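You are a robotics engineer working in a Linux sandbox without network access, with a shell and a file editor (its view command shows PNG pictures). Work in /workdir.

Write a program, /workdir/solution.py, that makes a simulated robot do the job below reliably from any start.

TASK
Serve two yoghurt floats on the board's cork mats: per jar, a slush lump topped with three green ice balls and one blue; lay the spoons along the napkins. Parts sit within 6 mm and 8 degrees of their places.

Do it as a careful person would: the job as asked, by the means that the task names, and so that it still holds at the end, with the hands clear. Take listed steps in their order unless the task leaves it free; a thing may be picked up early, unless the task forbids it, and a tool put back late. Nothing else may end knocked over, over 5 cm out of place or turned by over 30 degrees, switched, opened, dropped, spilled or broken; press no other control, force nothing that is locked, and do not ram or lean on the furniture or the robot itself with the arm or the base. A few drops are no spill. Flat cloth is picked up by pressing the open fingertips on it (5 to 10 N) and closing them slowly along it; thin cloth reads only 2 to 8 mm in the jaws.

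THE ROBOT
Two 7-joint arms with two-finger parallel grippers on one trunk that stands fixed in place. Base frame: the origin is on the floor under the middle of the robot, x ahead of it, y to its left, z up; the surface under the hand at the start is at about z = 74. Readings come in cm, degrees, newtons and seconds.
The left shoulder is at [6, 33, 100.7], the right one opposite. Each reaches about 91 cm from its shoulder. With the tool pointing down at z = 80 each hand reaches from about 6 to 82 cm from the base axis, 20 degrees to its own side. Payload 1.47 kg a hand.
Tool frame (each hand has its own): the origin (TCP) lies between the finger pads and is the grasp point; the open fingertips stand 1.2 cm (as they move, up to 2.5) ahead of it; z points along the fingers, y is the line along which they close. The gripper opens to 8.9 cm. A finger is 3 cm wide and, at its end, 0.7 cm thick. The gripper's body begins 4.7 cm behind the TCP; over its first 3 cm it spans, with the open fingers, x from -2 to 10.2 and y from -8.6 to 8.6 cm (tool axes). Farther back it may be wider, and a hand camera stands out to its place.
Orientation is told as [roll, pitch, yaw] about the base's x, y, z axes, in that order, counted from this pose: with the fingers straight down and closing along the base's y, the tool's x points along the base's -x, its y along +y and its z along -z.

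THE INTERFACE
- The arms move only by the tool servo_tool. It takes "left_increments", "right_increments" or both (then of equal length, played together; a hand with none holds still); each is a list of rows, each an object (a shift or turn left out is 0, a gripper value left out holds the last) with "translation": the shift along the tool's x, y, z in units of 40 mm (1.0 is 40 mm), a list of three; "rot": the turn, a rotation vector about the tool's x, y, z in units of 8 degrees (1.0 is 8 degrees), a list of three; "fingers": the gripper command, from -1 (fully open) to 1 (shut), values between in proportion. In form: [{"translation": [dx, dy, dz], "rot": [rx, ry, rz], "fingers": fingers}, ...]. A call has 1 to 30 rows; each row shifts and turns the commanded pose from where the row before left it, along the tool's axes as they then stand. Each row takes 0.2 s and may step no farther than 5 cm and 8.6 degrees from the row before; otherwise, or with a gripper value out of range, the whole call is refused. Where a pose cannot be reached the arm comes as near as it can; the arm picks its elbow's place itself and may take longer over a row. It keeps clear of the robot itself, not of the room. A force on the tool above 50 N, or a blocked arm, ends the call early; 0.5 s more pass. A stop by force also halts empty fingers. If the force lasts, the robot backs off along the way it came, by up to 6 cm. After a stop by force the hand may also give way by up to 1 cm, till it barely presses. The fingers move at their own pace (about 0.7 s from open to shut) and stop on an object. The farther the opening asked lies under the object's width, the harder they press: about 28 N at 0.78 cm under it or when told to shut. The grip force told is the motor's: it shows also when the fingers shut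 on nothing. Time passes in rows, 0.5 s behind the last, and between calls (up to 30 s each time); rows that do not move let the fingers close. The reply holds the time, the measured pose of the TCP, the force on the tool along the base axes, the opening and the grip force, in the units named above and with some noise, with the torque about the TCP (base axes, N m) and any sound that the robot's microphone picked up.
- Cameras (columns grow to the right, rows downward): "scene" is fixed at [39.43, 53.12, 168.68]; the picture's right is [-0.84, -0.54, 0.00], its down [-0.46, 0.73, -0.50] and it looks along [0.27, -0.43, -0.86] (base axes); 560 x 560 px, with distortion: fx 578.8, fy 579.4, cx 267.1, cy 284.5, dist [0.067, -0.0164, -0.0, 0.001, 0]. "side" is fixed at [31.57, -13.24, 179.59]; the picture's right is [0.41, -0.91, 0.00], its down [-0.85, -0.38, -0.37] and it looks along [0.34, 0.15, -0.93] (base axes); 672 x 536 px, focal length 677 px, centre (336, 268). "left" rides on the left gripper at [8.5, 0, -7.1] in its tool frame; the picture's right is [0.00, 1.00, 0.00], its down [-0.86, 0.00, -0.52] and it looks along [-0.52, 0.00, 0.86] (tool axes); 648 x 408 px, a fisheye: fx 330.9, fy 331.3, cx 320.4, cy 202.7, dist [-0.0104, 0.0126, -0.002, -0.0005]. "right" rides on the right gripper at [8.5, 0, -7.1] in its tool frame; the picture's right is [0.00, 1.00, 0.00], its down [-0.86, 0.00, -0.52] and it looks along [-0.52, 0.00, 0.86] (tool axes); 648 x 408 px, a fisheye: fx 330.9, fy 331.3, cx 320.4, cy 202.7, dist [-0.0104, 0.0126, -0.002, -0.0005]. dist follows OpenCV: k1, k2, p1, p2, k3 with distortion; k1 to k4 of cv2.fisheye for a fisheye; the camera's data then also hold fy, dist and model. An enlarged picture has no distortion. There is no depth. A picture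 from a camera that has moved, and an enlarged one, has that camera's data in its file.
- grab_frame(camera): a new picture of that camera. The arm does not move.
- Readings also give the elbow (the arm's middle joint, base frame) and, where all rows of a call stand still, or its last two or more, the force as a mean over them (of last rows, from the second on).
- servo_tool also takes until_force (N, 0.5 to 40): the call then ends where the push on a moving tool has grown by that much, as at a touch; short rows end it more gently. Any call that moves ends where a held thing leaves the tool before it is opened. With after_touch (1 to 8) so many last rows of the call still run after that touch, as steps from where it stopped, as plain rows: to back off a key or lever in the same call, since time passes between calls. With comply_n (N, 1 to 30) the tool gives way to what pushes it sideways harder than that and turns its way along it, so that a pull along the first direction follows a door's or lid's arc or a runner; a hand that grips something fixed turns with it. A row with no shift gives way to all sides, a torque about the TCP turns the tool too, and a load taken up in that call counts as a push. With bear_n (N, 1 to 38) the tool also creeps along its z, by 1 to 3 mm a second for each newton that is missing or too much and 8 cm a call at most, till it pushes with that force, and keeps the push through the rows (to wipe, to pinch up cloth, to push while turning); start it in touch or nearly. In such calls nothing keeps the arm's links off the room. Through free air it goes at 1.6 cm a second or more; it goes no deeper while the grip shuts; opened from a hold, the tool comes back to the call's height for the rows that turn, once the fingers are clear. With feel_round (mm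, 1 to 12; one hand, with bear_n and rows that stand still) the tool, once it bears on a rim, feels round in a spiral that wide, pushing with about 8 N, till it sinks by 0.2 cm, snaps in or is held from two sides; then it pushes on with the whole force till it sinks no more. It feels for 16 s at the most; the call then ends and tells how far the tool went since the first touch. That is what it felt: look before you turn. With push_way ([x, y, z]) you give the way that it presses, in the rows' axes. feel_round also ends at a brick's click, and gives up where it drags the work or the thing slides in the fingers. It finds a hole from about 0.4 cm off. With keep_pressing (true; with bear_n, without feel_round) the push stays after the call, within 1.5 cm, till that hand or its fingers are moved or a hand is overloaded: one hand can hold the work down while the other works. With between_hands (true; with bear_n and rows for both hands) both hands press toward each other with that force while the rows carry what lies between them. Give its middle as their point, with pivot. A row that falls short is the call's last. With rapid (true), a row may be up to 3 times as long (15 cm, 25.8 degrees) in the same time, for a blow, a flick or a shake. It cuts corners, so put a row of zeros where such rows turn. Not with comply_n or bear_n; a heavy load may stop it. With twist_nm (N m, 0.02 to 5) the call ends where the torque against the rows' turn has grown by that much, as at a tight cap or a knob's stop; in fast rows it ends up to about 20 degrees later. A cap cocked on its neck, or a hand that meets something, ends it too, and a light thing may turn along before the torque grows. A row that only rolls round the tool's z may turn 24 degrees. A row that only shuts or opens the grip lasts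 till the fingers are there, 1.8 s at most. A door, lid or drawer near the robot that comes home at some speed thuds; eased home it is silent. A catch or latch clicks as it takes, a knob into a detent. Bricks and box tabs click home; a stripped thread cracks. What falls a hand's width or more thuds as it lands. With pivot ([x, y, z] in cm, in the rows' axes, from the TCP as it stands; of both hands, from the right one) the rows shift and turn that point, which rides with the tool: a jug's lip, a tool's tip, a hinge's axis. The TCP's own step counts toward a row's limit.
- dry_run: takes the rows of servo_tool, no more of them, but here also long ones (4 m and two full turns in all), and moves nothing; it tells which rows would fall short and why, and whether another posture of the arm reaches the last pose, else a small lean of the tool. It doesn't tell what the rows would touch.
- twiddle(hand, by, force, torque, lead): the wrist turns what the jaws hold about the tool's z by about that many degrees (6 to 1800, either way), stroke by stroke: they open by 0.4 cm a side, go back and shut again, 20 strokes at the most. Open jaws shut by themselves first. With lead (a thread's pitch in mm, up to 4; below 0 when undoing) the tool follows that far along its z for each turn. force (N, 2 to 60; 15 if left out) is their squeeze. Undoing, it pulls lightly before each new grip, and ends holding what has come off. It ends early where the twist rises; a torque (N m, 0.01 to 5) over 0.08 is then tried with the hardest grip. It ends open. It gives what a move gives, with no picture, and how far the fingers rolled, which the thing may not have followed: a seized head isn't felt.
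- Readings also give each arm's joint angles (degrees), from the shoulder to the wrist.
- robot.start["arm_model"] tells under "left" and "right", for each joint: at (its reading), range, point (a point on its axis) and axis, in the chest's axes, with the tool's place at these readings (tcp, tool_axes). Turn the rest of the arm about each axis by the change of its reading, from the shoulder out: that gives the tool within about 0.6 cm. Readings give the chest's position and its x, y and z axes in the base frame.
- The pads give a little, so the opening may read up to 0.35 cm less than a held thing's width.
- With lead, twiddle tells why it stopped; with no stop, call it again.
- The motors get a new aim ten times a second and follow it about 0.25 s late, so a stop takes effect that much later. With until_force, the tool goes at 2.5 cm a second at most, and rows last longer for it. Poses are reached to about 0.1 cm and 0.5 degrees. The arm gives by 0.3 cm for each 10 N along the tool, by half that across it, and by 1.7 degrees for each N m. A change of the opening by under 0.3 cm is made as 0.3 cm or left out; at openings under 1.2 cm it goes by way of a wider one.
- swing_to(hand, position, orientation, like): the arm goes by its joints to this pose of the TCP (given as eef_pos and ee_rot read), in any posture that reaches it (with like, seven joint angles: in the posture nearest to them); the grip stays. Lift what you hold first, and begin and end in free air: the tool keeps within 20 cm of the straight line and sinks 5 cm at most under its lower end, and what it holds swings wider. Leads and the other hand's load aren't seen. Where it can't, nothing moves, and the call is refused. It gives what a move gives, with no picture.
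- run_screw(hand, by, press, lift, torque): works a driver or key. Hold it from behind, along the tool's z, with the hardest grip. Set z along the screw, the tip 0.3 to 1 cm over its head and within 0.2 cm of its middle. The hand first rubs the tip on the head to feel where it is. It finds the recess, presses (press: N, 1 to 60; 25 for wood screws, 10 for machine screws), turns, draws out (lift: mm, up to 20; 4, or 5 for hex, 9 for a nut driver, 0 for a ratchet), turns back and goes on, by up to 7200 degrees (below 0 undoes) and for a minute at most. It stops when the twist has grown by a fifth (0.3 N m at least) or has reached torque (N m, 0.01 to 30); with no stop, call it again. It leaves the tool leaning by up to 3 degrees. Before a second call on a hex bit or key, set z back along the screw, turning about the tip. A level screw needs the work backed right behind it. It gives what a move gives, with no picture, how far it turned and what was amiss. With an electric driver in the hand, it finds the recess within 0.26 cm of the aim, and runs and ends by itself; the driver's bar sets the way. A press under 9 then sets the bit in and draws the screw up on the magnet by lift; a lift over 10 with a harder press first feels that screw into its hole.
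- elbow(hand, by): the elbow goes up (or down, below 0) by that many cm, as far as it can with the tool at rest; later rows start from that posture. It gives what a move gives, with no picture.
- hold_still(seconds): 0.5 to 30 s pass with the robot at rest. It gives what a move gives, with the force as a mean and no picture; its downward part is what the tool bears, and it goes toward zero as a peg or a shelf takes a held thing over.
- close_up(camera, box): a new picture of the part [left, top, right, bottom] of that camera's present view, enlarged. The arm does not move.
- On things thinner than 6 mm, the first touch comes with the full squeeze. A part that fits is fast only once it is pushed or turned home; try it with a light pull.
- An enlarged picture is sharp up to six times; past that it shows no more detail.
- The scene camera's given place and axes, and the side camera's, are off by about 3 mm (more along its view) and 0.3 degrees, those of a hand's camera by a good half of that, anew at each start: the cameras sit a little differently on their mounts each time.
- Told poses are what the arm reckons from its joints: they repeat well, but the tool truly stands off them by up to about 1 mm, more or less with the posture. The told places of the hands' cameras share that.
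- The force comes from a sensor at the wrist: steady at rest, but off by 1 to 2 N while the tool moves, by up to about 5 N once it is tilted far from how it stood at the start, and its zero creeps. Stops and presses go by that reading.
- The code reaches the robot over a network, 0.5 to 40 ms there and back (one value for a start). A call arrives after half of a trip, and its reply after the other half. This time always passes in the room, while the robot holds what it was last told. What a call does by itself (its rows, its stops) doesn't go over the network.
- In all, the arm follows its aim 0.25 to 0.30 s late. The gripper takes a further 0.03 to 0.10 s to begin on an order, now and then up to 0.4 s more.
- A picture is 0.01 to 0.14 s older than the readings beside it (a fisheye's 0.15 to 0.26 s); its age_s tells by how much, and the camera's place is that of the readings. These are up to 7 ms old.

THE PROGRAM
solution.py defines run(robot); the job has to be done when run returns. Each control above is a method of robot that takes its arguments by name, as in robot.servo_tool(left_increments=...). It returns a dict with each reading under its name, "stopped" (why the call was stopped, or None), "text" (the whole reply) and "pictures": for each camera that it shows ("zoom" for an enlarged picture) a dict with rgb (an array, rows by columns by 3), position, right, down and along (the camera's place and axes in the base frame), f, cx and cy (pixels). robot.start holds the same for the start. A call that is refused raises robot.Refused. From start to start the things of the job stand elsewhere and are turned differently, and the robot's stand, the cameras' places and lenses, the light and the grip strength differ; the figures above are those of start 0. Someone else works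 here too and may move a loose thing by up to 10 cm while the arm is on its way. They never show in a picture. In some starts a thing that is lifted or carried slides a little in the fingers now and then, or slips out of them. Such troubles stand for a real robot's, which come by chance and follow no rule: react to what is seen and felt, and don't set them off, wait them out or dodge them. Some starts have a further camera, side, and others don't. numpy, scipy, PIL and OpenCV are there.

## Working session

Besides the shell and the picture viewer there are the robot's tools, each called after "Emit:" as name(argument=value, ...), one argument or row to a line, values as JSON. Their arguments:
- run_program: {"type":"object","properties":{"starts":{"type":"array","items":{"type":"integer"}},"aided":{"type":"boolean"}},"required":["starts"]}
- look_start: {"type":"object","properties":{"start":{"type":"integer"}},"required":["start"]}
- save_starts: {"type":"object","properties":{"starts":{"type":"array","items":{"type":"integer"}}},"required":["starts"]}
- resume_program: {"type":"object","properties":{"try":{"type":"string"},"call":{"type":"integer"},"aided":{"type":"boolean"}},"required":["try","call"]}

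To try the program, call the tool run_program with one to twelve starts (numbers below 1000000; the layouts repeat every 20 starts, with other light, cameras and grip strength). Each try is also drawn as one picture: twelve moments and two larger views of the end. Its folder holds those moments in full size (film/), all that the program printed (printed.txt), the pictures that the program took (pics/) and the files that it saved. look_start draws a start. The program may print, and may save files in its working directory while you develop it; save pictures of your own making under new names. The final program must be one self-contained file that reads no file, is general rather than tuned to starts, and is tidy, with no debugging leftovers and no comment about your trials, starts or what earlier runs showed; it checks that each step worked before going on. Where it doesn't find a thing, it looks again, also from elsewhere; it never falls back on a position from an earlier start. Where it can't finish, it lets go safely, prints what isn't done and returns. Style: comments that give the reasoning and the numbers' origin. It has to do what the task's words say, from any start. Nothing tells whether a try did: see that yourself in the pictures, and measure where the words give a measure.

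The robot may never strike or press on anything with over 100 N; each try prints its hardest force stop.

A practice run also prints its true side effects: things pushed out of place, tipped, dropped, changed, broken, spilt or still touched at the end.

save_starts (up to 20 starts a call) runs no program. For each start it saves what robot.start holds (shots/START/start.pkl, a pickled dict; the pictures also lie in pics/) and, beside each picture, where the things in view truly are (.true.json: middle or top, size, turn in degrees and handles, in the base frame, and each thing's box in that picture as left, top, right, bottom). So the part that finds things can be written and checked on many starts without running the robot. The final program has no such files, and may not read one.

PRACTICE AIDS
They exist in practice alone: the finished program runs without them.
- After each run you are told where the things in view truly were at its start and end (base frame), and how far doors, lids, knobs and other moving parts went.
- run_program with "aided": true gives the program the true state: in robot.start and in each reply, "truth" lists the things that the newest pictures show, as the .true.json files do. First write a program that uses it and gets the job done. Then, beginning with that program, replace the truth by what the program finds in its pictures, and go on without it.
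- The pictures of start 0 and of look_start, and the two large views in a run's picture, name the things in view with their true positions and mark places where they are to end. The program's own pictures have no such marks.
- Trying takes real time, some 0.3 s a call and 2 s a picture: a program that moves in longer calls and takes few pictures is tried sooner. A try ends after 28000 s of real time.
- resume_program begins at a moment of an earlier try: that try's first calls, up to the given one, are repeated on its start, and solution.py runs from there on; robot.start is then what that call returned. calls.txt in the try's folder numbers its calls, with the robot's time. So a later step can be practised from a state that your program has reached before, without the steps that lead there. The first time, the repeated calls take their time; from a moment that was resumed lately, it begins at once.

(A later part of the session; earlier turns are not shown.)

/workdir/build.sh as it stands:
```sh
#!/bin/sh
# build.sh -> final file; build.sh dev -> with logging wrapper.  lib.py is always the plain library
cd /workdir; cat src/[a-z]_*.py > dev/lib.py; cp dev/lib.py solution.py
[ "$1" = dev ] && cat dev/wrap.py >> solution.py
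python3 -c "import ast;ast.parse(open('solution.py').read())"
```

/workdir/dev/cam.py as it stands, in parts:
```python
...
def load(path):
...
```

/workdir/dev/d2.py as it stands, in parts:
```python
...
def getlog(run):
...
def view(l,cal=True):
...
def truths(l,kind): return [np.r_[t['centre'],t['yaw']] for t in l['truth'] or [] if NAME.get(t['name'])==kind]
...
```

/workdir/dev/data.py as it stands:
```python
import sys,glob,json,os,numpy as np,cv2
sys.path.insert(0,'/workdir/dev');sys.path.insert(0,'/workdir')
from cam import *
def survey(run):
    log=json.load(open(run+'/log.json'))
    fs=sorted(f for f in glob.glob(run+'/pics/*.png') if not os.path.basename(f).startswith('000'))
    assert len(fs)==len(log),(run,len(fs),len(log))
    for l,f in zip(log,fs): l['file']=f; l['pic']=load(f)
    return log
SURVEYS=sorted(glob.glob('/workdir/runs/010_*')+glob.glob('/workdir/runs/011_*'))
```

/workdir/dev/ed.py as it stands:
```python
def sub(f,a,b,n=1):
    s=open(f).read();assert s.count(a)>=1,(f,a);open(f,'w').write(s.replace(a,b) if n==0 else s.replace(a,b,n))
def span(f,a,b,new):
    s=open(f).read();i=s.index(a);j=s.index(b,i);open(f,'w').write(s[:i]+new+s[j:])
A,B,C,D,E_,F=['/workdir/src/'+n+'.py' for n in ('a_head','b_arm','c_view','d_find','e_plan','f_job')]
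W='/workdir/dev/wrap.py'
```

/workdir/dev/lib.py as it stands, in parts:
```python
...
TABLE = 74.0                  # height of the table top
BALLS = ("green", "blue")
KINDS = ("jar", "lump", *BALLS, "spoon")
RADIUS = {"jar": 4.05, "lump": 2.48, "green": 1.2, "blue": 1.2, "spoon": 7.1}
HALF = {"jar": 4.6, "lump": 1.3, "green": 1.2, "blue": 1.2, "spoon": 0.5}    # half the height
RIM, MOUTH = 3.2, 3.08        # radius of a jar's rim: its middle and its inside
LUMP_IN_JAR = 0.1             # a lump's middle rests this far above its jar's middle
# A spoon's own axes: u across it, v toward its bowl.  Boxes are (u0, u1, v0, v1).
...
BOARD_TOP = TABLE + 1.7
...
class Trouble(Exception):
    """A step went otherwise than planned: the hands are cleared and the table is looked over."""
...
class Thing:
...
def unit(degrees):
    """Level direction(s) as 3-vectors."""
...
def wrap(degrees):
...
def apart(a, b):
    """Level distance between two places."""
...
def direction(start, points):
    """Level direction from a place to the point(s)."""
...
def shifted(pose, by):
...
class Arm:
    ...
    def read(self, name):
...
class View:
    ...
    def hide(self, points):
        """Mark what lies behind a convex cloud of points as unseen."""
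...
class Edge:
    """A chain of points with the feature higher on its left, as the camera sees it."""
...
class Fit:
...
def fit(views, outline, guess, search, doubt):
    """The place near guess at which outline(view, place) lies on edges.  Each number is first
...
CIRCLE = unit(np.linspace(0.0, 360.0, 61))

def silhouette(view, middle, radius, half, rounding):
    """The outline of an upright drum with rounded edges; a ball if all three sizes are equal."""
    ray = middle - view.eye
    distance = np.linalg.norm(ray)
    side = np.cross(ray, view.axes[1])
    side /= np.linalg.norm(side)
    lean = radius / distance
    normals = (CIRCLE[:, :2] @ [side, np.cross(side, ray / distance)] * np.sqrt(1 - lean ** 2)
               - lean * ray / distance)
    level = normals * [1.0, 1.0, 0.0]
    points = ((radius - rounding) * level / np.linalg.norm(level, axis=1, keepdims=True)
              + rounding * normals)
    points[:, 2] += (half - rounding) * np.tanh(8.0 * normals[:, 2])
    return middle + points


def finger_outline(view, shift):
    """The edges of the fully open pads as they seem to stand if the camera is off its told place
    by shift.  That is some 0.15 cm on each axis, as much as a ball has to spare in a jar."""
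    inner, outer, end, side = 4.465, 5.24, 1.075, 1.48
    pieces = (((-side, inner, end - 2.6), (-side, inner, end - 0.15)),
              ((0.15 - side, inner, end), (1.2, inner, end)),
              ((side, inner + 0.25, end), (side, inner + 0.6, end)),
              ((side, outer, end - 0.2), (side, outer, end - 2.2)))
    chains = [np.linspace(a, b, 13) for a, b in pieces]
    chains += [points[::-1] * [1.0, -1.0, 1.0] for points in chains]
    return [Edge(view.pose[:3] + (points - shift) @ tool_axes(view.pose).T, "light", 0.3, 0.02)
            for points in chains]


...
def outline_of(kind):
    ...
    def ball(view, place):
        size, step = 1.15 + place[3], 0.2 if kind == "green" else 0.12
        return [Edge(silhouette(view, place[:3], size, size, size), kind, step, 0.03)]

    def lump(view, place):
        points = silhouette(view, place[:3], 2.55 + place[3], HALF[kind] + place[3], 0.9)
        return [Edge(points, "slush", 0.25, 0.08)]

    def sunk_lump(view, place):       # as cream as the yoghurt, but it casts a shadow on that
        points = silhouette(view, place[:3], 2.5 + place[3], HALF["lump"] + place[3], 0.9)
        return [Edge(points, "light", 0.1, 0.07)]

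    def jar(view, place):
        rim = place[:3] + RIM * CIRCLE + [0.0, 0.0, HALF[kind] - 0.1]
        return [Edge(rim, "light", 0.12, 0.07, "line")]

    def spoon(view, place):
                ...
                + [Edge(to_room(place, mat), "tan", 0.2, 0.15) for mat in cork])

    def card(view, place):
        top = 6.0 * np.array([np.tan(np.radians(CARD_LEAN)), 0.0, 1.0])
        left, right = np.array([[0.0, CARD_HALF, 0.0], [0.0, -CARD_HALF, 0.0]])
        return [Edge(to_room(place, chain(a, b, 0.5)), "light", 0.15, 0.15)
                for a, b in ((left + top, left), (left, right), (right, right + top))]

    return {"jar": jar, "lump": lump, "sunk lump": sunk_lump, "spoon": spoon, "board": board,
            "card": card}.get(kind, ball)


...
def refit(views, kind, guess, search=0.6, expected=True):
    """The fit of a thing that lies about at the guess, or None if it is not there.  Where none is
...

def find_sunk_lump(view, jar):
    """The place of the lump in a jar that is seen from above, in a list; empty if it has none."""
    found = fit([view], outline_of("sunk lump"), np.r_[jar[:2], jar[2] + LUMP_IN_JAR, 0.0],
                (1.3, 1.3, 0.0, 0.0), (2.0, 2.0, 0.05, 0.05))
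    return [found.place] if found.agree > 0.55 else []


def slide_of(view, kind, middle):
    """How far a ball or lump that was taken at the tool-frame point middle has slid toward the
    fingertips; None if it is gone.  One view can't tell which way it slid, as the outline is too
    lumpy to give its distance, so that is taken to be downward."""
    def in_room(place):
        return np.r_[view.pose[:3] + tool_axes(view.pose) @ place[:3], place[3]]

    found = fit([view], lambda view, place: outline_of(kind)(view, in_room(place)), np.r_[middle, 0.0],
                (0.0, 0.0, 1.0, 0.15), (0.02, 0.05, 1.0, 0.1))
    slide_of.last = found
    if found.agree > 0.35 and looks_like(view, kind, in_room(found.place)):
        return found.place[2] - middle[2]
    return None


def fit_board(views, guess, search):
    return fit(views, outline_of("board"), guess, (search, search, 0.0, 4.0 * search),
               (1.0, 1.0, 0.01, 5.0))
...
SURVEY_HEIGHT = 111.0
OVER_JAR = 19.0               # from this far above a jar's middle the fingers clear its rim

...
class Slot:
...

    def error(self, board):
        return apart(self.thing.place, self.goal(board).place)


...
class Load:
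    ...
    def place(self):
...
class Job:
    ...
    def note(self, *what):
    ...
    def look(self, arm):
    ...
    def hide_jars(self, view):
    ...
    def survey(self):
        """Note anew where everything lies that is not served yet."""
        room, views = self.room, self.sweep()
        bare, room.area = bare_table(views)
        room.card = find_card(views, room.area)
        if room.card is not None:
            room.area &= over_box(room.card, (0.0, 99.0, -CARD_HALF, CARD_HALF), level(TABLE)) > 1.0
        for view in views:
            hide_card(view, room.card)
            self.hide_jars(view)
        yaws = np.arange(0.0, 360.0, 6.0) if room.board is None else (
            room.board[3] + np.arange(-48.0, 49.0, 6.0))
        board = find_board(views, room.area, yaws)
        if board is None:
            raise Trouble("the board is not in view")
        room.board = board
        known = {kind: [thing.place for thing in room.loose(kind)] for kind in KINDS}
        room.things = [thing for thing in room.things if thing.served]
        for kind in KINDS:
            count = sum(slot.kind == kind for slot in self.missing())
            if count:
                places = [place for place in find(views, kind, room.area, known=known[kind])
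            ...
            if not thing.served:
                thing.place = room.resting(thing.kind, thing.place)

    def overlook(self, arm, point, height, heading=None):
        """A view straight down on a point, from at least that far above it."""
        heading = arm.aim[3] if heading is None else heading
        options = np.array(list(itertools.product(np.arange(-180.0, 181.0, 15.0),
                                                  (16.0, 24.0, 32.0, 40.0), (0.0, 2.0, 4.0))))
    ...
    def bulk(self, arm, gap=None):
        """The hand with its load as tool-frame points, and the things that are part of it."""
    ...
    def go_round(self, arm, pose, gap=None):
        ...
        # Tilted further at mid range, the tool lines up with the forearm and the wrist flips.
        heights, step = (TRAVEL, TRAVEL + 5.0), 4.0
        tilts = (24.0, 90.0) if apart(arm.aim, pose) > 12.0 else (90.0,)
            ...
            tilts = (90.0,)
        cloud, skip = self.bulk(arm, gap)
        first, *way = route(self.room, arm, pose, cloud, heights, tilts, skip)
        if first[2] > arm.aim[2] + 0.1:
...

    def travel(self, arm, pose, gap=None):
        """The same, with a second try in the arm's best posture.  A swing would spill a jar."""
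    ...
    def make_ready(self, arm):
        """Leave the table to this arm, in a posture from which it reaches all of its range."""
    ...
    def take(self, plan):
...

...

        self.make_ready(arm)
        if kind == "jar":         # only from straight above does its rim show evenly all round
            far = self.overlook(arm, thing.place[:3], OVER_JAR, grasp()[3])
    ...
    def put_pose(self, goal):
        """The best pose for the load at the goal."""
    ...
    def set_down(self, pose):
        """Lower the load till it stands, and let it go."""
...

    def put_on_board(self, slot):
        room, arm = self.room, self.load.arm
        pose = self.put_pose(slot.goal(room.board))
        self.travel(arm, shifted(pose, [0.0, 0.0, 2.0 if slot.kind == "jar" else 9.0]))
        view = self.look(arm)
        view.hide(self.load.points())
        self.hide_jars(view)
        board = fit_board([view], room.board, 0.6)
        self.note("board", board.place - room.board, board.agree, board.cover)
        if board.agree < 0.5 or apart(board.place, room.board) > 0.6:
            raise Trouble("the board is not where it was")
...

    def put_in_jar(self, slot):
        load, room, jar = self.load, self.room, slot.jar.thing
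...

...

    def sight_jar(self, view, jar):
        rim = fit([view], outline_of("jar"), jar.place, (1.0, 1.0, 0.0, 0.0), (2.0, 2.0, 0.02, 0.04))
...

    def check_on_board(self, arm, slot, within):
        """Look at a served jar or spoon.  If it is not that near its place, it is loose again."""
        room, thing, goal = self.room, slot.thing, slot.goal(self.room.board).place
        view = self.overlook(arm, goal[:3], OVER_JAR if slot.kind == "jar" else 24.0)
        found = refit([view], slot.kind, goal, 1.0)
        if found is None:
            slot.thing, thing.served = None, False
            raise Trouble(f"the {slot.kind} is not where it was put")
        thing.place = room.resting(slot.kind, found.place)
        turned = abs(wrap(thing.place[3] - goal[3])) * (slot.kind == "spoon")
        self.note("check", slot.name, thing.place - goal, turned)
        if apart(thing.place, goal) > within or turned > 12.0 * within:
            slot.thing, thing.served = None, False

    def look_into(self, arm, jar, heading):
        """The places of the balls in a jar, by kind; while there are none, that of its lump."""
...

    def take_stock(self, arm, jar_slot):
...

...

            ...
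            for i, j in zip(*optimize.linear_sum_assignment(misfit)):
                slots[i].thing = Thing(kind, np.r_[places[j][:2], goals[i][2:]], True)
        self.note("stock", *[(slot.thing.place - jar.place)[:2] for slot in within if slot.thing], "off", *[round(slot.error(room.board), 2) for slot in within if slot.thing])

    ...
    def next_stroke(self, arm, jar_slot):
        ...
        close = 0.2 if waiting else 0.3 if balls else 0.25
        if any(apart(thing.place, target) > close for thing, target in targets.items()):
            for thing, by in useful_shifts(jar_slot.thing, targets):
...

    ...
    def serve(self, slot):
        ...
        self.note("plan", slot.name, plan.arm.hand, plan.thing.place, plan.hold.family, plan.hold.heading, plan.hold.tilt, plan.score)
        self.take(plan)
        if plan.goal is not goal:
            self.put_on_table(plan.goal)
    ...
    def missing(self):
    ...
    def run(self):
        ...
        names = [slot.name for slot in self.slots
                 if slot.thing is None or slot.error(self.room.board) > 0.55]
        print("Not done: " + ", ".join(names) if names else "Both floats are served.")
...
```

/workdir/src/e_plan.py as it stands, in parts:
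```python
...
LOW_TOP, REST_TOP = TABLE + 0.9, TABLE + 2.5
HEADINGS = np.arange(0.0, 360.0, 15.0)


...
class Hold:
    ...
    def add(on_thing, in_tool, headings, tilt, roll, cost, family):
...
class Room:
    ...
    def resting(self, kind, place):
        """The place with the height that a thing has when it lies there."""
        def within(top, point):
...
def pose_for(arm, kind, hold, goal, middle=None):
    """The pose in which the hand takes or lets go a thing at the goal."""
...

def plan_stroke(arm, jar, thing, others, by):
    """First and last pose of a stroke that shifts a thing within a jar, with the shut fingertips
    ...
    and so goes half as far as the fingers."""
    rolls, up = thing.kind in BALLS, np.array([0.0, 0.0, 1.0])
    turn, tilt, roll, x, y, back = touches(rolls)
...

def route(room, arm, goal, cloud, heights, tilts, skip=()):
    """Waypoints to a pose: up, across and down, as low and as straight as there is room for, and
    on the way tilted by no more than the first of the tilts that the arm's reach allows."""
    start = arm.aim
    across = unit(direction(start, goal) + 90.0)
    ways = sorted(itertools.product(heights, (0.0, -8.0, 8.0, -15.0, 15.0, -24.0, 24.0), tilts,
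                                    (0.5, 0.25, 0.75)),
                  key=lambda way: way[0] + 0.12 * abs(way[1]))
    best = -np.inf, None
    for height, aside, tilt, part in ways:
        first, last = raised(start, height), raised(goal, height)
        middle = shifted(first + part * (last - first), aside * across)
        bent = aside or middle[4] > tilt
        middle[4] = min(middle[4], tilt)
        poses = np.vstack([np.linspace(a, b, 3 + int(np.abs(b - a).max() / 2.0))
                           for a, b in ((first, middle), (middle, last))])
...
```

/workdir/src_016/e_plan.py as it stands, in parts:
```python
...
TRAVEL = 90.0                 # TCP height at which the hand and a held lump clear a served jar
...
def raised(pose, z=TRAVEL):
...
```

View /tmp/m.png

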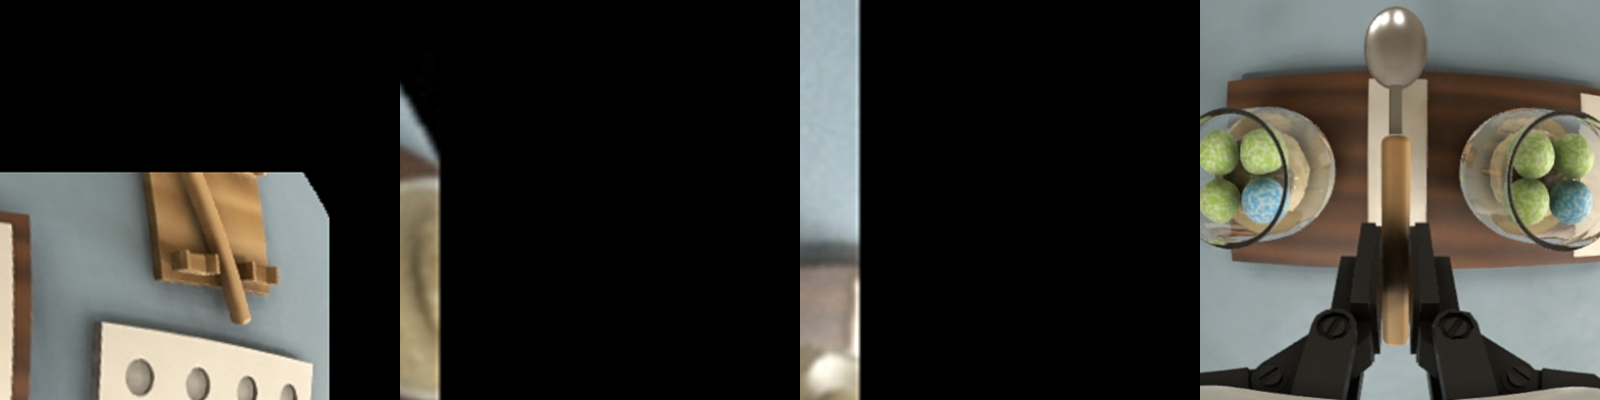

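```bash
cd /workdir && rm -rf src_026 && cp -r src src_026 && python3 - <<'E'
import sys;sys.path.insert(0,'dev')
from ed import *
sub(A,'BALLS = ("green", "blue")','UP = np.array([0.0, 0.0, 1.0])\nBALLS = ("green", "blue")')
span(C,'def silhouette(','def finger_outline','''def silhouette(view, middle, radius, half, rounding, axis=UP):
    """The outline of a drum whose lower and upper edge are rounded by the two radii given; that
    of a ball if all sizes are equal."""
    ray = middle - view.eye
    distance = np.linalg.norm(ray)
    side = np.cross(ray, view.axes[1])
    side /= np.linalg.norm(side)
    lean = radius / distance
    around = unit(np.linspace(0.0, 360.0, 241))[:, :2] @ [side, np.cross(side, ray / distance)]
    normals = around * np.sqrt(1 - lean ** 2) - lean * ray / distance
    along = normals @ axis[:, None]
    outward, rounding = normals - along * axis, np.where(along < 0.0, *rounding)
    points = (middle + (radius - rounding) * outward / np.linalg.norm(outward, axis=1, keepdims=True)
              + rounding * normals + (half - rounding) * np.tanh(8.0 * along) * axis)
    length = np.r_[0.0, np.linalg.norm(np.diff(points @ view.axes[:2].T, axis=0), axis=1).cumsum()]
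    return np.column_stack([np.interp(np.linspace(0.0, length[-1], len(CIRCLE)), length, column)
                            for column in points.T])


''')
sub(D,'silhouette(view, place[:3], size, size, size)','silhouette(view, place[:3], size, size, (size, size))')
sub(D,'HALF[kind] + place[3], 0.9)','HALF[kind] + place[3], (0.9, 0.9))')
span(D,'    def sunk_lump(view','    def jar(view','')
sub(D,'''    return {"jar": jar, "lump": lump, "sunk lump": sunk_lump, "spoon": spoon, "board": board,
            "card": card}.get(kind, ball)''','''    return {"jar": jar, "lump": lump, "spoon": spoon, "board": board, "card": card}.get(kind, ball)''')
span(D,'def find_sunk_lump','def slide_of','''def find_sunk_lump(view, jar):
    """The place of the lump in a jar that is seen from above, in a list; empty if it has none.
    It is as cream as the yoghurt, but casts a shadow on that.  A lump may bounce onto its edge:
    then it stands higher, and its yaw is the way that its rounder top faces."""
    def fit_at(tilt, yaw):
        def outline(view, place):
            axis = cos * UP + sin * unit(place[3])
            return [Edge(silhouette(view, place[:3], 2.5, HALF["lump"], LUMP_EDGES, axis), "light",
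                         0.1, 0.07)]

        sin, cos = np.sin(np.radians(tilt)), np.cos(np.radians(tilt))
        z = jar[2] + LUMP_IN_JAR + (RADIUS["lump"] - HALF["lump"]) * bool(tilt)
        return fit([view], outline, np.r_[jar[:2], z, yaw], (1.3, 1.3, 0.0, 0.0), (2.0, 2.0, 0.05, 10.0))

    best = fit_at(0.0, 0.0)
    if best.agree < 0.8:
        tipped = max(itertools.starmap(fit_at, itertools.product((45.0, 68.0, 90.0), HEADINGS)),
                     key=lambda found: found.agree)
        best = tipped if tipped.agree > best.agree + 0.1 else best
    find_sunk_lump.last = best
    return [best.place] if best.agree > 0.55 else []


''')
sub(E_,'HEADINGS = np.arange(0.0, 360.0, 15.0)\n','')
sub(A,'LUMP_IN_JAR = 0.1 ','LUMP_EDGES = (0.5, 1.0)       # radii of a lump\'s edges, round its flat underside and its top\nLUMP_IN_JAR = 0.1 ')
sub(A,'BALLS = ("green", "blue")','HEADINGS = np.arange(0.0, 360.0, 15.0)\nBALLS = ("green", "blue")')
E
./build.sh dev; cd dev; cat > t_sunk.py <<'E'
from d2 import *
ims=[]
for run in sorted(glob.glob('/workdir/runs/022_*')+glob.glob('/workdir/runs/021_*')) if len(sys.argv)<2 else sys.argv[1:]:
    log=getlog(run);out=[];seen=set()
    for i,l in enumerate(log):
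        if 'overlook' not in l['by'] or l['load']: continue
        v=view(l);J=[t for t in truths(l,'jar') if S.apart(t,v.eye)<8 and t[2]>79]
        if not J: continue
        J=J[0]
        if any(S.apart(t,J)<3 for k in S.BALLS for t in truths(l,k)): continue
        T=[t for t in l['truth'] if t['name']=='slush lump' and S.apart(t['centre'],J)<3]
        key=(tuple(J[:2]),T and tuple(T[0]['centre']),round(l['pose'][3]/10),l['hand'])
        if str(key) in seen: continue
        seen.add(str(key))
        t0=time.time();r=S.find_sunk_lump(v,J);f=S.find_sunk_lump.last
        if not T: out.append(f'E{f.agree:.2f}')
        elif T[0]['tilt']<5: out.append(f"{f.agree:.2f}/{S.apart(f.place,T[0]['centre']):.2f}"+('!!' if f.place[2]>80.5 else ''))
        else: out.append(f"[tilt {T[0]['tilt']} {f.agree:.2f} {f.place-np.r_[T[0]['centre'],0]} {time.time()-t0:.1f}s]")
    print(run[-8:],*out)
E
python3 t_sunk.py
```

```text
1_start0 E0.42 E0.40 1.00/0.12 1.00/0.04 1.00/0.12 1.00/0.04
1_start2 E0.42 E0.40 1.00/0.06 1.00/0.05 1.00/0.08 1.00/0.03
start106 E0.42 E0.42 0.95/0.29 1.00/0.25 1.00/0.28 1.00/0.13 1.00/0.18
start127 E0.42 E0.43 1.00/0.08 1.00/0.12 1.00/0.12
start148 E0.40 E0.60
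start169 E0.42 E0.42 [tilt 42 0.92 [ -0.08  -0.02   0.19 231.02] 0.4s] 0.98/0.02 0.98/0.10 [tilt 94 0.90 [ -0.02  -0.06   0.1  231.23] 0.4s] [tilt 94 0.92 [  0.05  -0.02   0.09 231.95] 0.4s] 1.00/0.04 [tilt 94 0.87 [  0.09  -0.2    0.1  231.32] 0.4s] 1.00/0.09
start190
start211 E0.40 E0.42 1.00/0.02 1.00/0.05 1.00/0.08 1.00/0.05
start232 E0.40 E0.42 0.98/0.06 0.93/0.13 0.98/0.20
start253 E0.40 E0.42 1.00/0.11 1.00/0.06 1.00/0.09 1.00/0.07
```

```bash
cd /workdir && python3 - <<'E'
import sys;sys.path.insert(0,'dev')
from ed import *
sub(D,'return [best.place] if best.agree > 0.55 else []','return [best.place] if best.agree > 0.7 else []')
# route
span(E_,'def route(','    best = -np.inf, None\n','''def route(room, arm, goal, cloud, heights, tilts, skip=()):
    """Waypoints to a pose: up, across and down, as low and as straight as there is room for, and
    on the way tilted by no more than the first of the tilts that the arm's reach allows."""
    start = arm.aim
    across = unit(direction(start, goal) + 90.0)
    ends = itertools.product(*[sorted({max(height, pose[2]) for height in heights})
                               for pose in (start, goal)])
    ways = sorted(itertools.product(tilts, ends, (0.0, -8.0, 8.0, -15.0, 15.0, -24.0, 24.0),
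                                    (0.5, 0.25, 0.75)),
                  key=lambda way: (way[0], 0.7 * way[1][0] + 0.3 * way[1][1] + 0.12 * abs(way[2])))
''')
sub(E_,'''    for height, aside, tilt, part in ways:
        first, last = raised(start, height), raised(goal, height)
        middle = shifted(first + part * (last - first), aside * across)
        bent = aside or middle[4] > tilt
        middle[4] = min(middle[4], tilt)
''','''    for tilt, (leaving, arriving), aside, part in ways:
        first, last = raised(start, leaving), raised(goal, arriving)
        straight = first + part * (last - first)
        middle = np.minimum(shifted(straight, aside * across), [999.0, 999.0, leaving, 999.0, tilt, 999.0])
        bent = np.abs(middle - straight).max() > 1.0
''')
span(F,'        heights, step = (TRAVEL, TRAVEL + 5.0), 4.0','        cloud, skip = self.bulk(arm, gap)\n        first','''        upright = apart(arm.aim, pose) > 12.0 and not (self.load and self.load.thing.kind == "jar")
        tilts = (24.0, 90.0) if upright else (90.0,)
        heights, step = (TRAVEL, TRAVEL + 5.0), 4.0
        if self.load:
            # Low and slowly: what slips out from under 4 cm stays upright, and a ball that is
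            # lost at 10 cm/s rolls less than 5 cm.
            hanging = arm.aim[2] - self.load.points()[:, 2].min()
            heights, step = hanging + BOARD_TOP + np.array([0.9, 2.3, 4.3, 10.3, 14.0]), 2.0
''')
span(F,'    def put_on_board(','    def put_in_jar','''    def put_on_board(self, slot):
        arm = self.load.arm
        pose = self.put_pose(slot.goal(self.room.board))
        self.travel(arm, shifted(pose, [0.0, 0.0, 2.0]))
        view = self.look(arm)
        view.hide(self.load.points())
        self.sight_board(view)
        self.set_down(pose)

''')
sub(F,'''    def sight_jar(self''','''    def sight_board(self, view):
        """The board's place as a near view shows it, which is twice as exact as the survey's."""
        self.hide_jars(view)
        board = fit_board([view], self.room.board, 0.6)
        self.note("board", board.place - self.room.board, board.agree, board.cover)
        if board.cover < 0.2:     # a jar in the hand can hide nearly all of it
            return self.room.board
        if board.agree < 0.5 or apart(board.place, self.room.board) > 0.9:
            raise Trouble("the board is not where it was")
        return board.place

    def sight_jar(self''')
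span(F,'    def check_on_board(','    def look_into','''    def check_on_board(self, arm, slot, within):
        """Look at a served jar or spoon.  If it is not that near its place, it is loose again."""
        room, thing = self.room, slot.thing
        view = self.overlook(arm, slot.goal(room.board).place[:3], ABOVE[slot.kind])
        found = refit([view], slot.kind, slot.goal(room.board).place, 1.0)
        if found is None:
            slot.thing, thing.served = None, False
            raise Trouble(f"the {slot.kind} is not where it was put")
        thing.place = room.resting(slot.kind, found.place)
        room.board = self.sight_board(view)       # in one picture, the camera's errors cancel
        self.note("check", slot.name, thing.place - slot.goal(room.board).place)
        if not slot.suits(thing, room.board, within):
            slot.thing, thing.served = None, False

''')
sub(F,'''    def error(self, board):
        return apart(self.thing.place, self.goal(board).place)
''','''    def suits(self, thing, board, within):
        """Whether a thing lies that near this place, and a spoon turned by as little."""
        goal = self.goal(board).place
        turned = abs(wrap(thing.place[3] - goal[3])) * (self.kind == "spoon")
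        return thing.kind == self.kind and max(apart(thing.place, goal), turned / 13.0) < within
''')
sub(F,'"off", *[round(slot.error(room.board), 2) for slot in within if slot.thing]','"off", *[round(apart(slot.thing.place, slot.goal(room.board).place), 2) for slot in within if slot.thing], [slot.thing.place for slot in within[:1] if slot.thing and slot.thing.place[2] > 80.5]')
sub(F,'if slot.thing is None or slot.error(self.room.board) > 0.55]','if not (slot.thing and slot.suits(slot.thing, self.room.board, 0.55))]')
sub(F,'OVER_JAR = 19.0               # from this far above a jar\'s middle the fingers clear its rim','ABOVE = {"jar": 19.0, "spoon": 24.0}      # a camera this far above them has its fingers clear')
sub(F,'OVER_JAR','ABOVE["jar"]',0)
sub(F,'slots[i].thing = Thing(kind, np.r_[places[j][:2], goals[i][2:]], True)','''place = places[j] if kind == "lump" else np.r_[places[j][:2], goals[i][2:]]
                slots[i].thing = Thing(kind, place, True)''')
sub(F,'''        if any(apart(thing.place, target) > close for''','''        jar = jar_slot.thing
        if lump.thing and not balls and lump.thing.place[2] > jar.place[2] + LUMP_IN_JAR + 0.6:
            poses = plan_topple(arm, jar, lump.thing)
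            self.note("topple", poses)
            return poses and ("lump", *poses)
        if any(apart(thing.place, target) > close for''')
sub(E_,'def route(','''def plan_topple(arm, jar, lump):
    """The same for a lump on its edge: its crest is drawn toward the side of its underside, or
    the other way if the glass leaves no room there."""
    crest = Thing("lump", lump.place + [0.0, 0.0, RADIUS["lump"] - HALF["lump"], 0.0])
    for way, length in itertools.product((-1.0, 1.0), (2.2, 1.7, 1.2, 0.7)):
        poses = plan_stroke(arm, jar, crest, (), way * length * unit(lump.place[3]))
        if poses is not None:
            return poses
    return None


def route(''')
sub(E_,'''    rolls, up = thing.kind in BALLS, np.array([0.0, 0.0, 1.0])''','''    rolls, up = thing.kind in BALLS, UP''')
s=open(E_).read();i=s.index('def plan_stroke');j=s.index('def plan_topple')
import re
body=s[i:j].replace('rolls, up = thing.kind in BALLS, UP','rolls = thing.kind in BALLS');body=re.sub(r'(?<=[ (])up(?=[,)])','UP',body)
open(E_,'w').write(s[:i]+body+s[j:])
# adopt what already lies in place
sub(F,'''                thing.place = room.resting(thing.kind, thing.place)

    def overlook''','''                thing.place = room.resting(thing.kind, thing.place)
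                for slot in self.missing():
                    if slot.jar is None and slot.suits(thing, board, 0.7):
                        slot.thing, thing.served = thing, True

    def overlook''')
sub(F,'''        self.take(plan)
        if plan.goal is not goal:''','''        self.make_ready(plan.arm)
        if plan.goal is goal and slot.jar is None:        # the hand's own errors then cancel
            heading = pose_for(plan.arm, slot.kind, plan.hold, goal)[3] if slot.kind == "spoon" else 0.0
            room.board = self.sight_board(self.overlook(plan.arm, goal.place[:3], ABOVE[slot.kind]))
        self.take(plan)
        if plan.goal is not goal:''')
sub(F,'''            heading = pose_for(plan.arm, slot.kind, plan.hold, goal)[3] if slot.kind == "spoon" else 0.0
''','')
sub(F,'''        self.make_ready(arm)
        if kind == "jar":         # only''','''        if kind == "jar":         # only''')
E
./build.sh dev; grep -n "UP" src/e_plan.py; grep -n "hold_still\|grab_frame" runs/022_start169/calls.txt | sed -n 48,56p; sed -n 95,135p runs/022_start169/calls.txt | cut -c1-100 | grep -n "24[0-9]\.\|25[0-9]\."
```

```text
323:    normal = np.where(flat[:, None], -tool_axes(pose_with(0.0, UP, heading, tilt, roll))[..., 2], UP)
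324:    rolled = rolls * (normal[:, 2:] * by - np.outer(normal @ by, UP))
333:    slack = np.minimum(arm.slack(first), arm.slack(shifted(last, 5.0 * UP)))
112:112 183.8 s hold_still
118:118 194.7 s hold_still
119:119 194.7 s grab_frame
124:124 204.3 s hold_still
126:126 206.3 s hold_still
128:128 208.1 s hold_still
130:130 209.8 s hold_still
136:136 220.6 s hold_still
137:137 220.7 s grab_frame
```

```bash
cd /workdir && ls && wc -l src/*.py dev/wrap.py && cat build.sh && sed -n 150,185p runs/022_start169/calls.txt
```

```text
build.sh
dev
m.png
m2.png
m_scene0.png
m_scene1.png
mont.py
pics
rect1.py
runs
shots
solution.py
src
src_016
src_026
start0
t1.py
  136 src/a_head.py
  225 src/b_arm.py
  257 src/c_view.py
  232 src/d_find.py
  388 src/e_plan.py
  569 src/f_job.py
   59 dev/wrap.py
 1866 total
#!/bin/sh
# build.sh -> final file; build.sh dev -> with logging wrapper.  lib.py is always the plain library
cd /workdir; cat src/[a-z]_*.py > dev/lib.py; cp dev/lib.py solution.py
[ "$1" = dev ] && cat dev/wrap.py >> solution.py
python3 -c "import ast;ast.parse(open('solution.py').read())"
150 241.1 s servo_tool
151 242.2 s hold_still
152 242.2 s grab_frame
153 244.6 s servo_tool
154 247.8 s servo_tool
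155 248.8 s hold_still
156 250.2 s servo_tool
157 251.6 s servo_tool
158 253.8 s servo_tool
159 254.8 s hold_still
160 254.8 s grab_frame
161 256.1 s servo_tool
162 260.1 s servo_tool
163 261.1 s hold_still
164 261.2 s grab_frame
165 262.9 s servo_tool
166 264.0 s servo_tool
167 264.8 s servo_tool
168 266.0 s servo_tool
169 270.1 s servo_tool
170 271.2 s hold_still
171 271.2 s grab_frame
172 272.3 s hold_still
173 272.3 s grab_frame
174 274.8 s servo_tool
175 275.9 s hold_still
176 275.9 s grab_frame
177 276.9 s hold_still
178 277.0 s grab_frame
179 279.4 s servo_tool
180 280.4 s hold_still
181 280.4 s grab_frame
182 283.0 s servo_tool
183 284.0 s hold_still
184 284.1 s grab_frame
185 286.7 s servo_tool
```

```bash
cd /workdir && cat src/a_head.py src/b_arm.py
```

```text
"""Serve two yoghurt floats as the instruction card on the table shows them.

Order: jars onto the cork mats, a slush lump into each, four ice balls onto each lump, spoons
onto the napkins.  Everything is found with the two hand cameras.  Lengths are in cm, angles in
degrees, forces in N; a place is [x, y, z, yaw] of a thing's middle in the base frame.
"""
import contextlib
import itertools
from dataclasses import dataclass

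import cv2
import numpy as np
from scipy import ndimage, optimize
from scipy.spatial.transform import Rotation

# ---------------------------------------------------------------------------------------------
# The things, with their sizes as measured in rectified pictures.

TABLE = 74.0                  # height of the table top
UP = np.array([0.0, 0.0, 1.0])
HEADINGS = np.arange(0.0, 360.0, 15.0)
BALLS = ("green", "blue")
KINDS = ("jar", "lump", *BALLS, "spoon")
RADIUS = {"jar": 4.05, "lump": 2.48, "green": 1.2, "blue": 1.2, "spoon": 7.1}
HALF = {"jar": 4.6, "lump": 1.3, "green": 1.2, "blue": 1.2, "spoon": 0.5}    # half the height
RIM, MOUTH = 3.2, 3.08        # radius of a jar's rim: its middle and its inside
LUMP_EDGES = (0.5, 1.0)       # radii of a lump's edges, round its flat underside and its top
LUMP_IN_JAR = 0.1             # a lump's middle rests this far above its jar's middle
# A spoon's own axes: u across it, v toward its bowl.  Boxes are (u0, u1, v0, v1).
HANDLE = (-0.52, 0.52, -7.1, 1.65)
BOWL = (-1.25, 1.25, 3.5, 6.9)
# The board's own axes: u along it toward the napkin at its end, v across; its place is its top.
BOARD = (-16.0, 16.0, -7.0, 7.0)
BOARD_TOP = TABLE + 1.7
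MATS, MAT_RADIUS, MAT_DEPTH = (-11.0, 5.0), 3.45, 0.5
NAPKINS = [(u - 2.0, u + 2.0, -6.4, 6.4) for u in (-3.0, 13.0)]
# The card's plan view shows the balls in a square round the jar's axis, blue toward +u and -v.
# Given are each ball's direction from the axis, and where it waits till the last one is in.
TOPPING = (("green", 135.0, 135.0), ("green", 45.0, 51.0), ("green", 225.0, 219.0),
           ("blue", -45.0, -45.0))
TOPPING_RADIUS = 1.73         # four 2.4 cm balls that all but touch
AT_WALL = 2.05                # a ball this far from the jar's axis lies against the glass
# The card stands on a foot 42 wide and leans back; its place is the middle of that foot, with
# u pointing behind it.
CARD_HALF, CARD_HEIGHT, CARD_LEAN = 21.0, 26.0, 28.0


class Trouble(Exception):
    """A step went otherwise than planned: the hands are cleared and the table is looked over."""


class OutOfReach(Trouble):
    """A move fell short, with the arm stretched out or a joint at its end."""


@dataclass(eq=False)
class Thing:
    kind: str
    place: np.ndarray
    served: bool = False

    def beside(self, points):
        """Level distance of points from the thing."""
        u, v, z = np.moveaxis(to_own(self.place, points), -1, 0)
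        if self.kind == "spoon":
            return np.minimum(outside(HANDLE, u, v), outside(BOWL, u, v))
        if self.kind == "jar":    # it narrows from its belly to its rim
            return np.hypot(u, v) - np.interp(z, (-0.6, HALF["jar"]), (RADIUS["jar"], RIM + 0.15))
        return np.hypot(u, v) - RADIUS[self.kind]


def unit(degrees):
    """Level direction(s) as 3-vectors."""
    a = np.radians(degrees)
    return np.stack([np.cos(a), np.sin(a), 0.0 * a], -1)


def wrap(degrees):
    return (degrees + 180.0) % 360.0 - 180.0


def apart(a, b):
    """Level distance between two places."""
    return float(np.hypot(a[0] - b[0], a[1] - b[1]))


def direction(start, points):
    """Level direction from a place to the point(s)."""
    d = np.asarray(points)[..., :2] - start[:2]
    return np.degrees(np.arctan2(d[..., 1], d[..., 0]))


def axes_of(place):
    return np.array([unit(place[3]), unit(place[3] + 90.0), [0.0, 0.0, 1.0]])


def to_room(place, points):
    return place[:3] + np.asarray(points) @ axes_of(place)


def to_own(place, points):
    return (np.asarray(points) - place[:3]) @ axes_of(place).T


def outside(box, u, v):
    """Distance of (u, v) from a box, below zero within it."""
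    du, dv = np.maximum(box[0] - u, u - box[1]), np.maximum(box[2] - v, v - box[3])
    return corner(du, dv)


def over_box(place, box, points):
    """The same for points of the room and a box in the own axes of a place."""
    own = to_own(place, points)
    return outside(box, own[..., 0], own[..., 1])


def corner(a, b):
    """Signed distance from a corner, given the signed distances from its two faces."""
    return np.hypot(np.maximum(a, 0.0), np.maximum(b, 0.0)) + np.minimum(np.maximum(a, b), 0.0)


def block(xs, ys, zs, step=0.8):
    """Points along the twelve edges of a box."""
    lines = [np.linspace(a, b, 2 + int(abs(b - a) / step)) for a, b in (xs, ys, zs)]
    points = np.array(list(itertools.product(*lines)))
    on_face = (points == points.min(0)) | (points == points.max(0))
    return points[on_face.sum(1) >= 2]


def skin(kind):
    """Points on a thing's surface, in its own axes."""
    if kind == "spoon":
        return np.vstack([block(box[:2], box[2:], (-0.5, 0.5)) for box in (HANDLE, BOWL)])
    ring = RADIUS[kind] * unit(np.arange(0.0, 360.0, 15.0))
    return np.vstack([ring * size + [0.0, 0.0, height * HALF[kind]]
                      for size, height in ((0.75, -1.0), (1.0, -0.5), (1.0, 0.4), (0.83, 1.0))])


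# ---------------------------------------------------------------------------------------------
# Arms.  A pose is [x, y, z, heading, tilt, roll]: the heading is the way the hand's camera
# stands out from the tool, the tilt swings the fingers toward that heading about their closing
# line (which so stays level), and the roll tips the closing line.

HANDS = ("left", "right")
SIDE = {"left": 1.0, "right": -1.0}
OPEN = 8.9                    # widest opening of the jaws
PAD = 1.55                    # half the width of a finger pad
TRAVEL = 90.0                 # TCP height at which the hand and a held lump clear a served jar


def tool_axes(pose):
    """The tool's x, y, z axes as matrix columns, for one pose or an array of poses."""
    pose = np.asarray(pose, float)
    angles = np.stack([pose[..., 5], -pose[..., 4], pose[..., 3]], -1).reshape(-1, 3)
    turned = Rotation.from_euler("xyz", angles, degrees=True).as_matrix()
    return turned.reshape(pose.shape[:-1] + (3, 3)) * [1.0, -1.0, -1.0]


def pose_with(point, in_tool, heading, tilt, roll=0.0):
    """The pose(s) with the tool-frame point in_tool at the given point of the room."""
    poses = np.stack(np.broadcast_arrays(0.0, 0.0, 0.0, heading, tilt, roll), -1)
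    poses[..., :3] = point - np.einsum("...ij,...j->...i", tool_axes(poses), in_tool)
    return poses


def carried(poses, cloud):
    """Where a cloud of tool-frame points is at each of the poses."""
    return poses[:, None, :3] + np.einsum("nij,pj->npi", tool_axes(poses), cloud)


def shifted(pose, by):
    return pose + np.r_[by, 0.0, 0.0, 0.0]


def raised(pose, z=TRAVEL):
    return shifted(pose, [0.0, 0.0, max(z - pose[2], 0.0)])


def tip(gap):
    """How far the fingertips stand ahead of the TCP: they swing on 5.5 cm links, from 1.2 cm
    when fully open to 2.5 cm when nearly shut."""
    return np.sqrt(5.5 ** 2 - (gap / 2 - 0.9) ** 2) - 3.0


def gripper(gap):
    """The gripper's convex parts as clouds of tool-frame points, from the fingertips back."""
    g, t = gap / 2, tip(gap)
    knee = np.array([0.0, np.interp(gap, (1.0, 7.7), (5.6, 8.3)),
                     -np.interp(gap, (1.0, 5.0, 7.7), (4.0, 5.0, 6.2))])
    link = block((-0.7, 0.7), (g + 1.0, g + 3.0), (t - 5.5, t - 6.5))
    finger = [block((-PAD, PAD), (g, g + 0.7), (t, t - 3.8)),
              block((-0.75, 0.75), (g + 0.7, g + 1.35), (t - 0.85, t - 4.2)),
              block((-1.4, 1.4), (g, g + 1.7), (t - 3.6, t - 5.4)),
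              np.vstack([link, knee + block((-0.7, 0.7), (-0.8, 0.0), (0.0, -1.0))])]
    body = [block((-2.3, 2.3), (-5.2, 5.2), (-4.7, -9.0), 1.6),
            block((-5.6, 3.7), (-4.3, 4.3), (-8.3, -15.5), 2.5),
            block((7.5, 11.1), (-1.6, 1.6), (-6.6, -9.9), 1.2)]       # the camera
    return finger + [part * [1.0, -1.0, 1.0] for part in finger] + body


class Arm:
    """One arm: what it can reach, and moves between poses."""

    def __init__(self, link, hand):
        self.link, self.hand = link, hand
        model = link.robot.start["arm_model"][hand]
        joints = np.array(model["point"]) + link.reading["chest position"]
        self.shoulder = joints[0]
        upper, fore = (np.linalg.norm(joints[a] - joints[b]) for a, b in ((3, 0), (4, 3)))
        self.span = upper + fore
        # The wrist's middle lies behind the TCP and off the tool's axis, to any side.
        along = np.array(model["tool_axes"][2])
        wrist = np.array(model["tcp"]) - model["point"][4]
        self.wrist_back = wrist @ along
        self.wrist_side = np.linalg.norm(wrist - self.wrist_back * along)
        self.home = np.array([32.0, SIDE[hand] * 48.0, 100.0, 0.0, 0.0, 0.0])
        self.aim = None
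        self.sync()

    def bearing(self, point):
        """Direction from the shoulder to the point(s): the heading with the last joint midway."""
        return direction(self.shoulder, point)

    def read(self, name):
        return self.link.reading[f"{self.hand}_{name}"]

    @property
    def gap(self):
        return self.read("finger_gap")

    def measured(self):
        """The pose as read, its heading counted through as the last joint stands."""
        roll, pitch, yaw = self.read("ee_rot")
        place = np.array(self.read("eef_pos"))
        if self.aim is None:
            near = self.bearing(place) + SIDE[self.hand] * self.read("joint angles")[6]
        else:
            near = self.aim[3]
        return np.r_[place, near + wrap(yaw + 180.0 - near), pitch, -roll]

    def sync(self):
        """Go on from the measured pose, so that small offsets never add up."""
        self.aim = self.measured()

    def slack(self, poses):
        """Reach to spare (cm) at each pose; below zero it is out of the arm's range."""
        poses = np.asarray(poses)
        along = tool_axes(poses)[..., 2]
        flange = poses[..., :3] - self.wrist_back * along
        d = flange - self.shoulder
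        axial = (d * along).sum(-1)
        radial = np.linalg.norm(d - axial[..., None] * along, axis=-1)
        stretch = np.hypot(axial, radial - self.wrist_side)
        # The last joint ends at 175 degrees; 25 are kept for the elbow's own swing.
        twist = 150.0 - np.abs(poses[..., 3] - self.bearing(flange))
        # Near the shoulder the elbow folds up and the first joint would have to whip round.
        folded = np.minimum(stretch - 22.0, np.hypot(d[..., 0], d[..., 1]) - 17.0)
        return np.minimum(np.minimum(self.span - 0.8 - stretch, folded), twist / 5.0)

    def rows(self, poses, gap=None):
        """Servo rows that lead through the poses, each in the axes of the one before."""
        rows, last = [], self.aim
        for pose in poses:
            axes = tool_axes(last)
            turn = Rotation.from_matrix(axes.T @ tool_axes(pose)).as_rotvec(degrees=True)
            rows.append({"translation": (axes.T @ (pose[:3] - last[:3]) / 4.0).tolist(),
                         "rot": (turn / 8.0).tolist()})
            last = pose
        if gap is not None:
            rows[0]["fingers"] = float(np.clip(1.0 - 2.0 * gap / OPEN, -1.0, 1.0))
        return rows

    def steps(self, way, step):
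        """The waypoints cut into rows of at most step cm and 8 degrees, eased at each end."""
        poses, last = [], self.aim
        for goal in way:
            d = goal - last
            length = max(np.linalg.norm(d[:3]) / step, np.abs(d[3:]).sum() / 8.0)
            if length > 1e-3:
                count = np.arange(1.0, np.ceil(length) + 3)
                speed = np.minimum(np.minimum(count, count[::-1]) / 3.0, 1.0)
                poses += [last + d * s for s in np.cumsum(speed) / speed.sum()]
            last = goal
        return poses or [last]

    def play(self, poses, gap=None, **options):
        """Run the poses as rows; returns why that was stopped, or None."""
        return self.link.play({self: poses}, gap, **options)

    def move(self, *way, step=4.0, gap=None):
        return self.play(self.steps(way, step), gap)

    def rise(self, z):
        """Go straight up to that height, as nearly as the joints allow."""
        for _ in range(12):
            with contextlib.suppress(OutOfReach):
                self.move(raised(self.aim, z), step=2.0)
                return

    def askew(self):
        """Whether the elbow has wandered so far round that the first joint may meet its end, or
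        the wrist has flipped, which costs 15 cm of reach."""
        angles = self.read("joint angles")
        return not -20.0 < angles[2] < 80.0 or abs(angles[4]) > 90.0 or angles[5] < 0.0

    def swing_home(self):
        """Go home by the joints, which brings the elbow back up over the line to the hand."""
        self.link.reading = self.link.robot.swing_to(
            hand=self.hand, position=self.home[:3].tolist(), orientation=[0.0, 0.0, 180.0],
            like=[-45.0, -37.0, 14.0, 143.0, 8.0, 73.0, -38.0])
        self.aim = None
        self.sync()

    def feel(self, goal, force, step):
        """Move in a line until the push grows by force; returns True if something was met."""
        count = max(1, int(np.ceil(np.linalg.norm(goal[:3] - self.aim[:3]) / step)))
        poses = np.linspace(self.aim, goal, count + 1)[1:]
        return self.play(list(poses), until_force=force) is not None

    def grip(self, gap):
        """Set the opening; the still rows behind it cover the gripper's late start."""
        self.play([self.aim] * 3, gap)

    def settle(self):
        """Let the arm come to rest: it follows 0.3 s late and pictures are up to 0.3 s old."""
        self.link.reading = self.link.robot.hold_still(seconds=0.5)
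        self.sync()

    def trim(self, pose):
        """Come to rest at the pose more exactly than one move does, which misses by 0.1 cm."""
        self.settle()
        for _ in range(3):
            if apart(self.aim, pose) > 0.04:
                self.play([pose])
                self.settle()


class Link:
    """The robot's controls, with the newest readings."""

    def __init__(self, robot):
        self.robot, self.reading = robot, robot.start

    def play(self, ways, gap=None, **options):
        """Lead each arm through its poses, all at once; returns why that was stopped, or None."""
        count = max(len(way) for way in ways.values())
        for first in range(0, count, 30):
            parts = {arm: (way + way[-1:] * count)[first:min(first + 30, count)]
                     for arm, way in ways.items()}
            rows = {f"{arm.hand}_increments": arm.rows(part, gap) for arm, part in parts.items()}
            self.reading = self.robot.servo_tool(**rows, **options)
            stopped, short = self.reading["stopped"], "out of reach" in self.reading["text"]
            for arm, part in parts.items():
                arm.aim = part[-1]
                if stopped or short:
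                    arm.sync()
            if stopped:
                return stopped
            if short:
                raise OutOfReach("an arm fell short of its aim")
        return None
```

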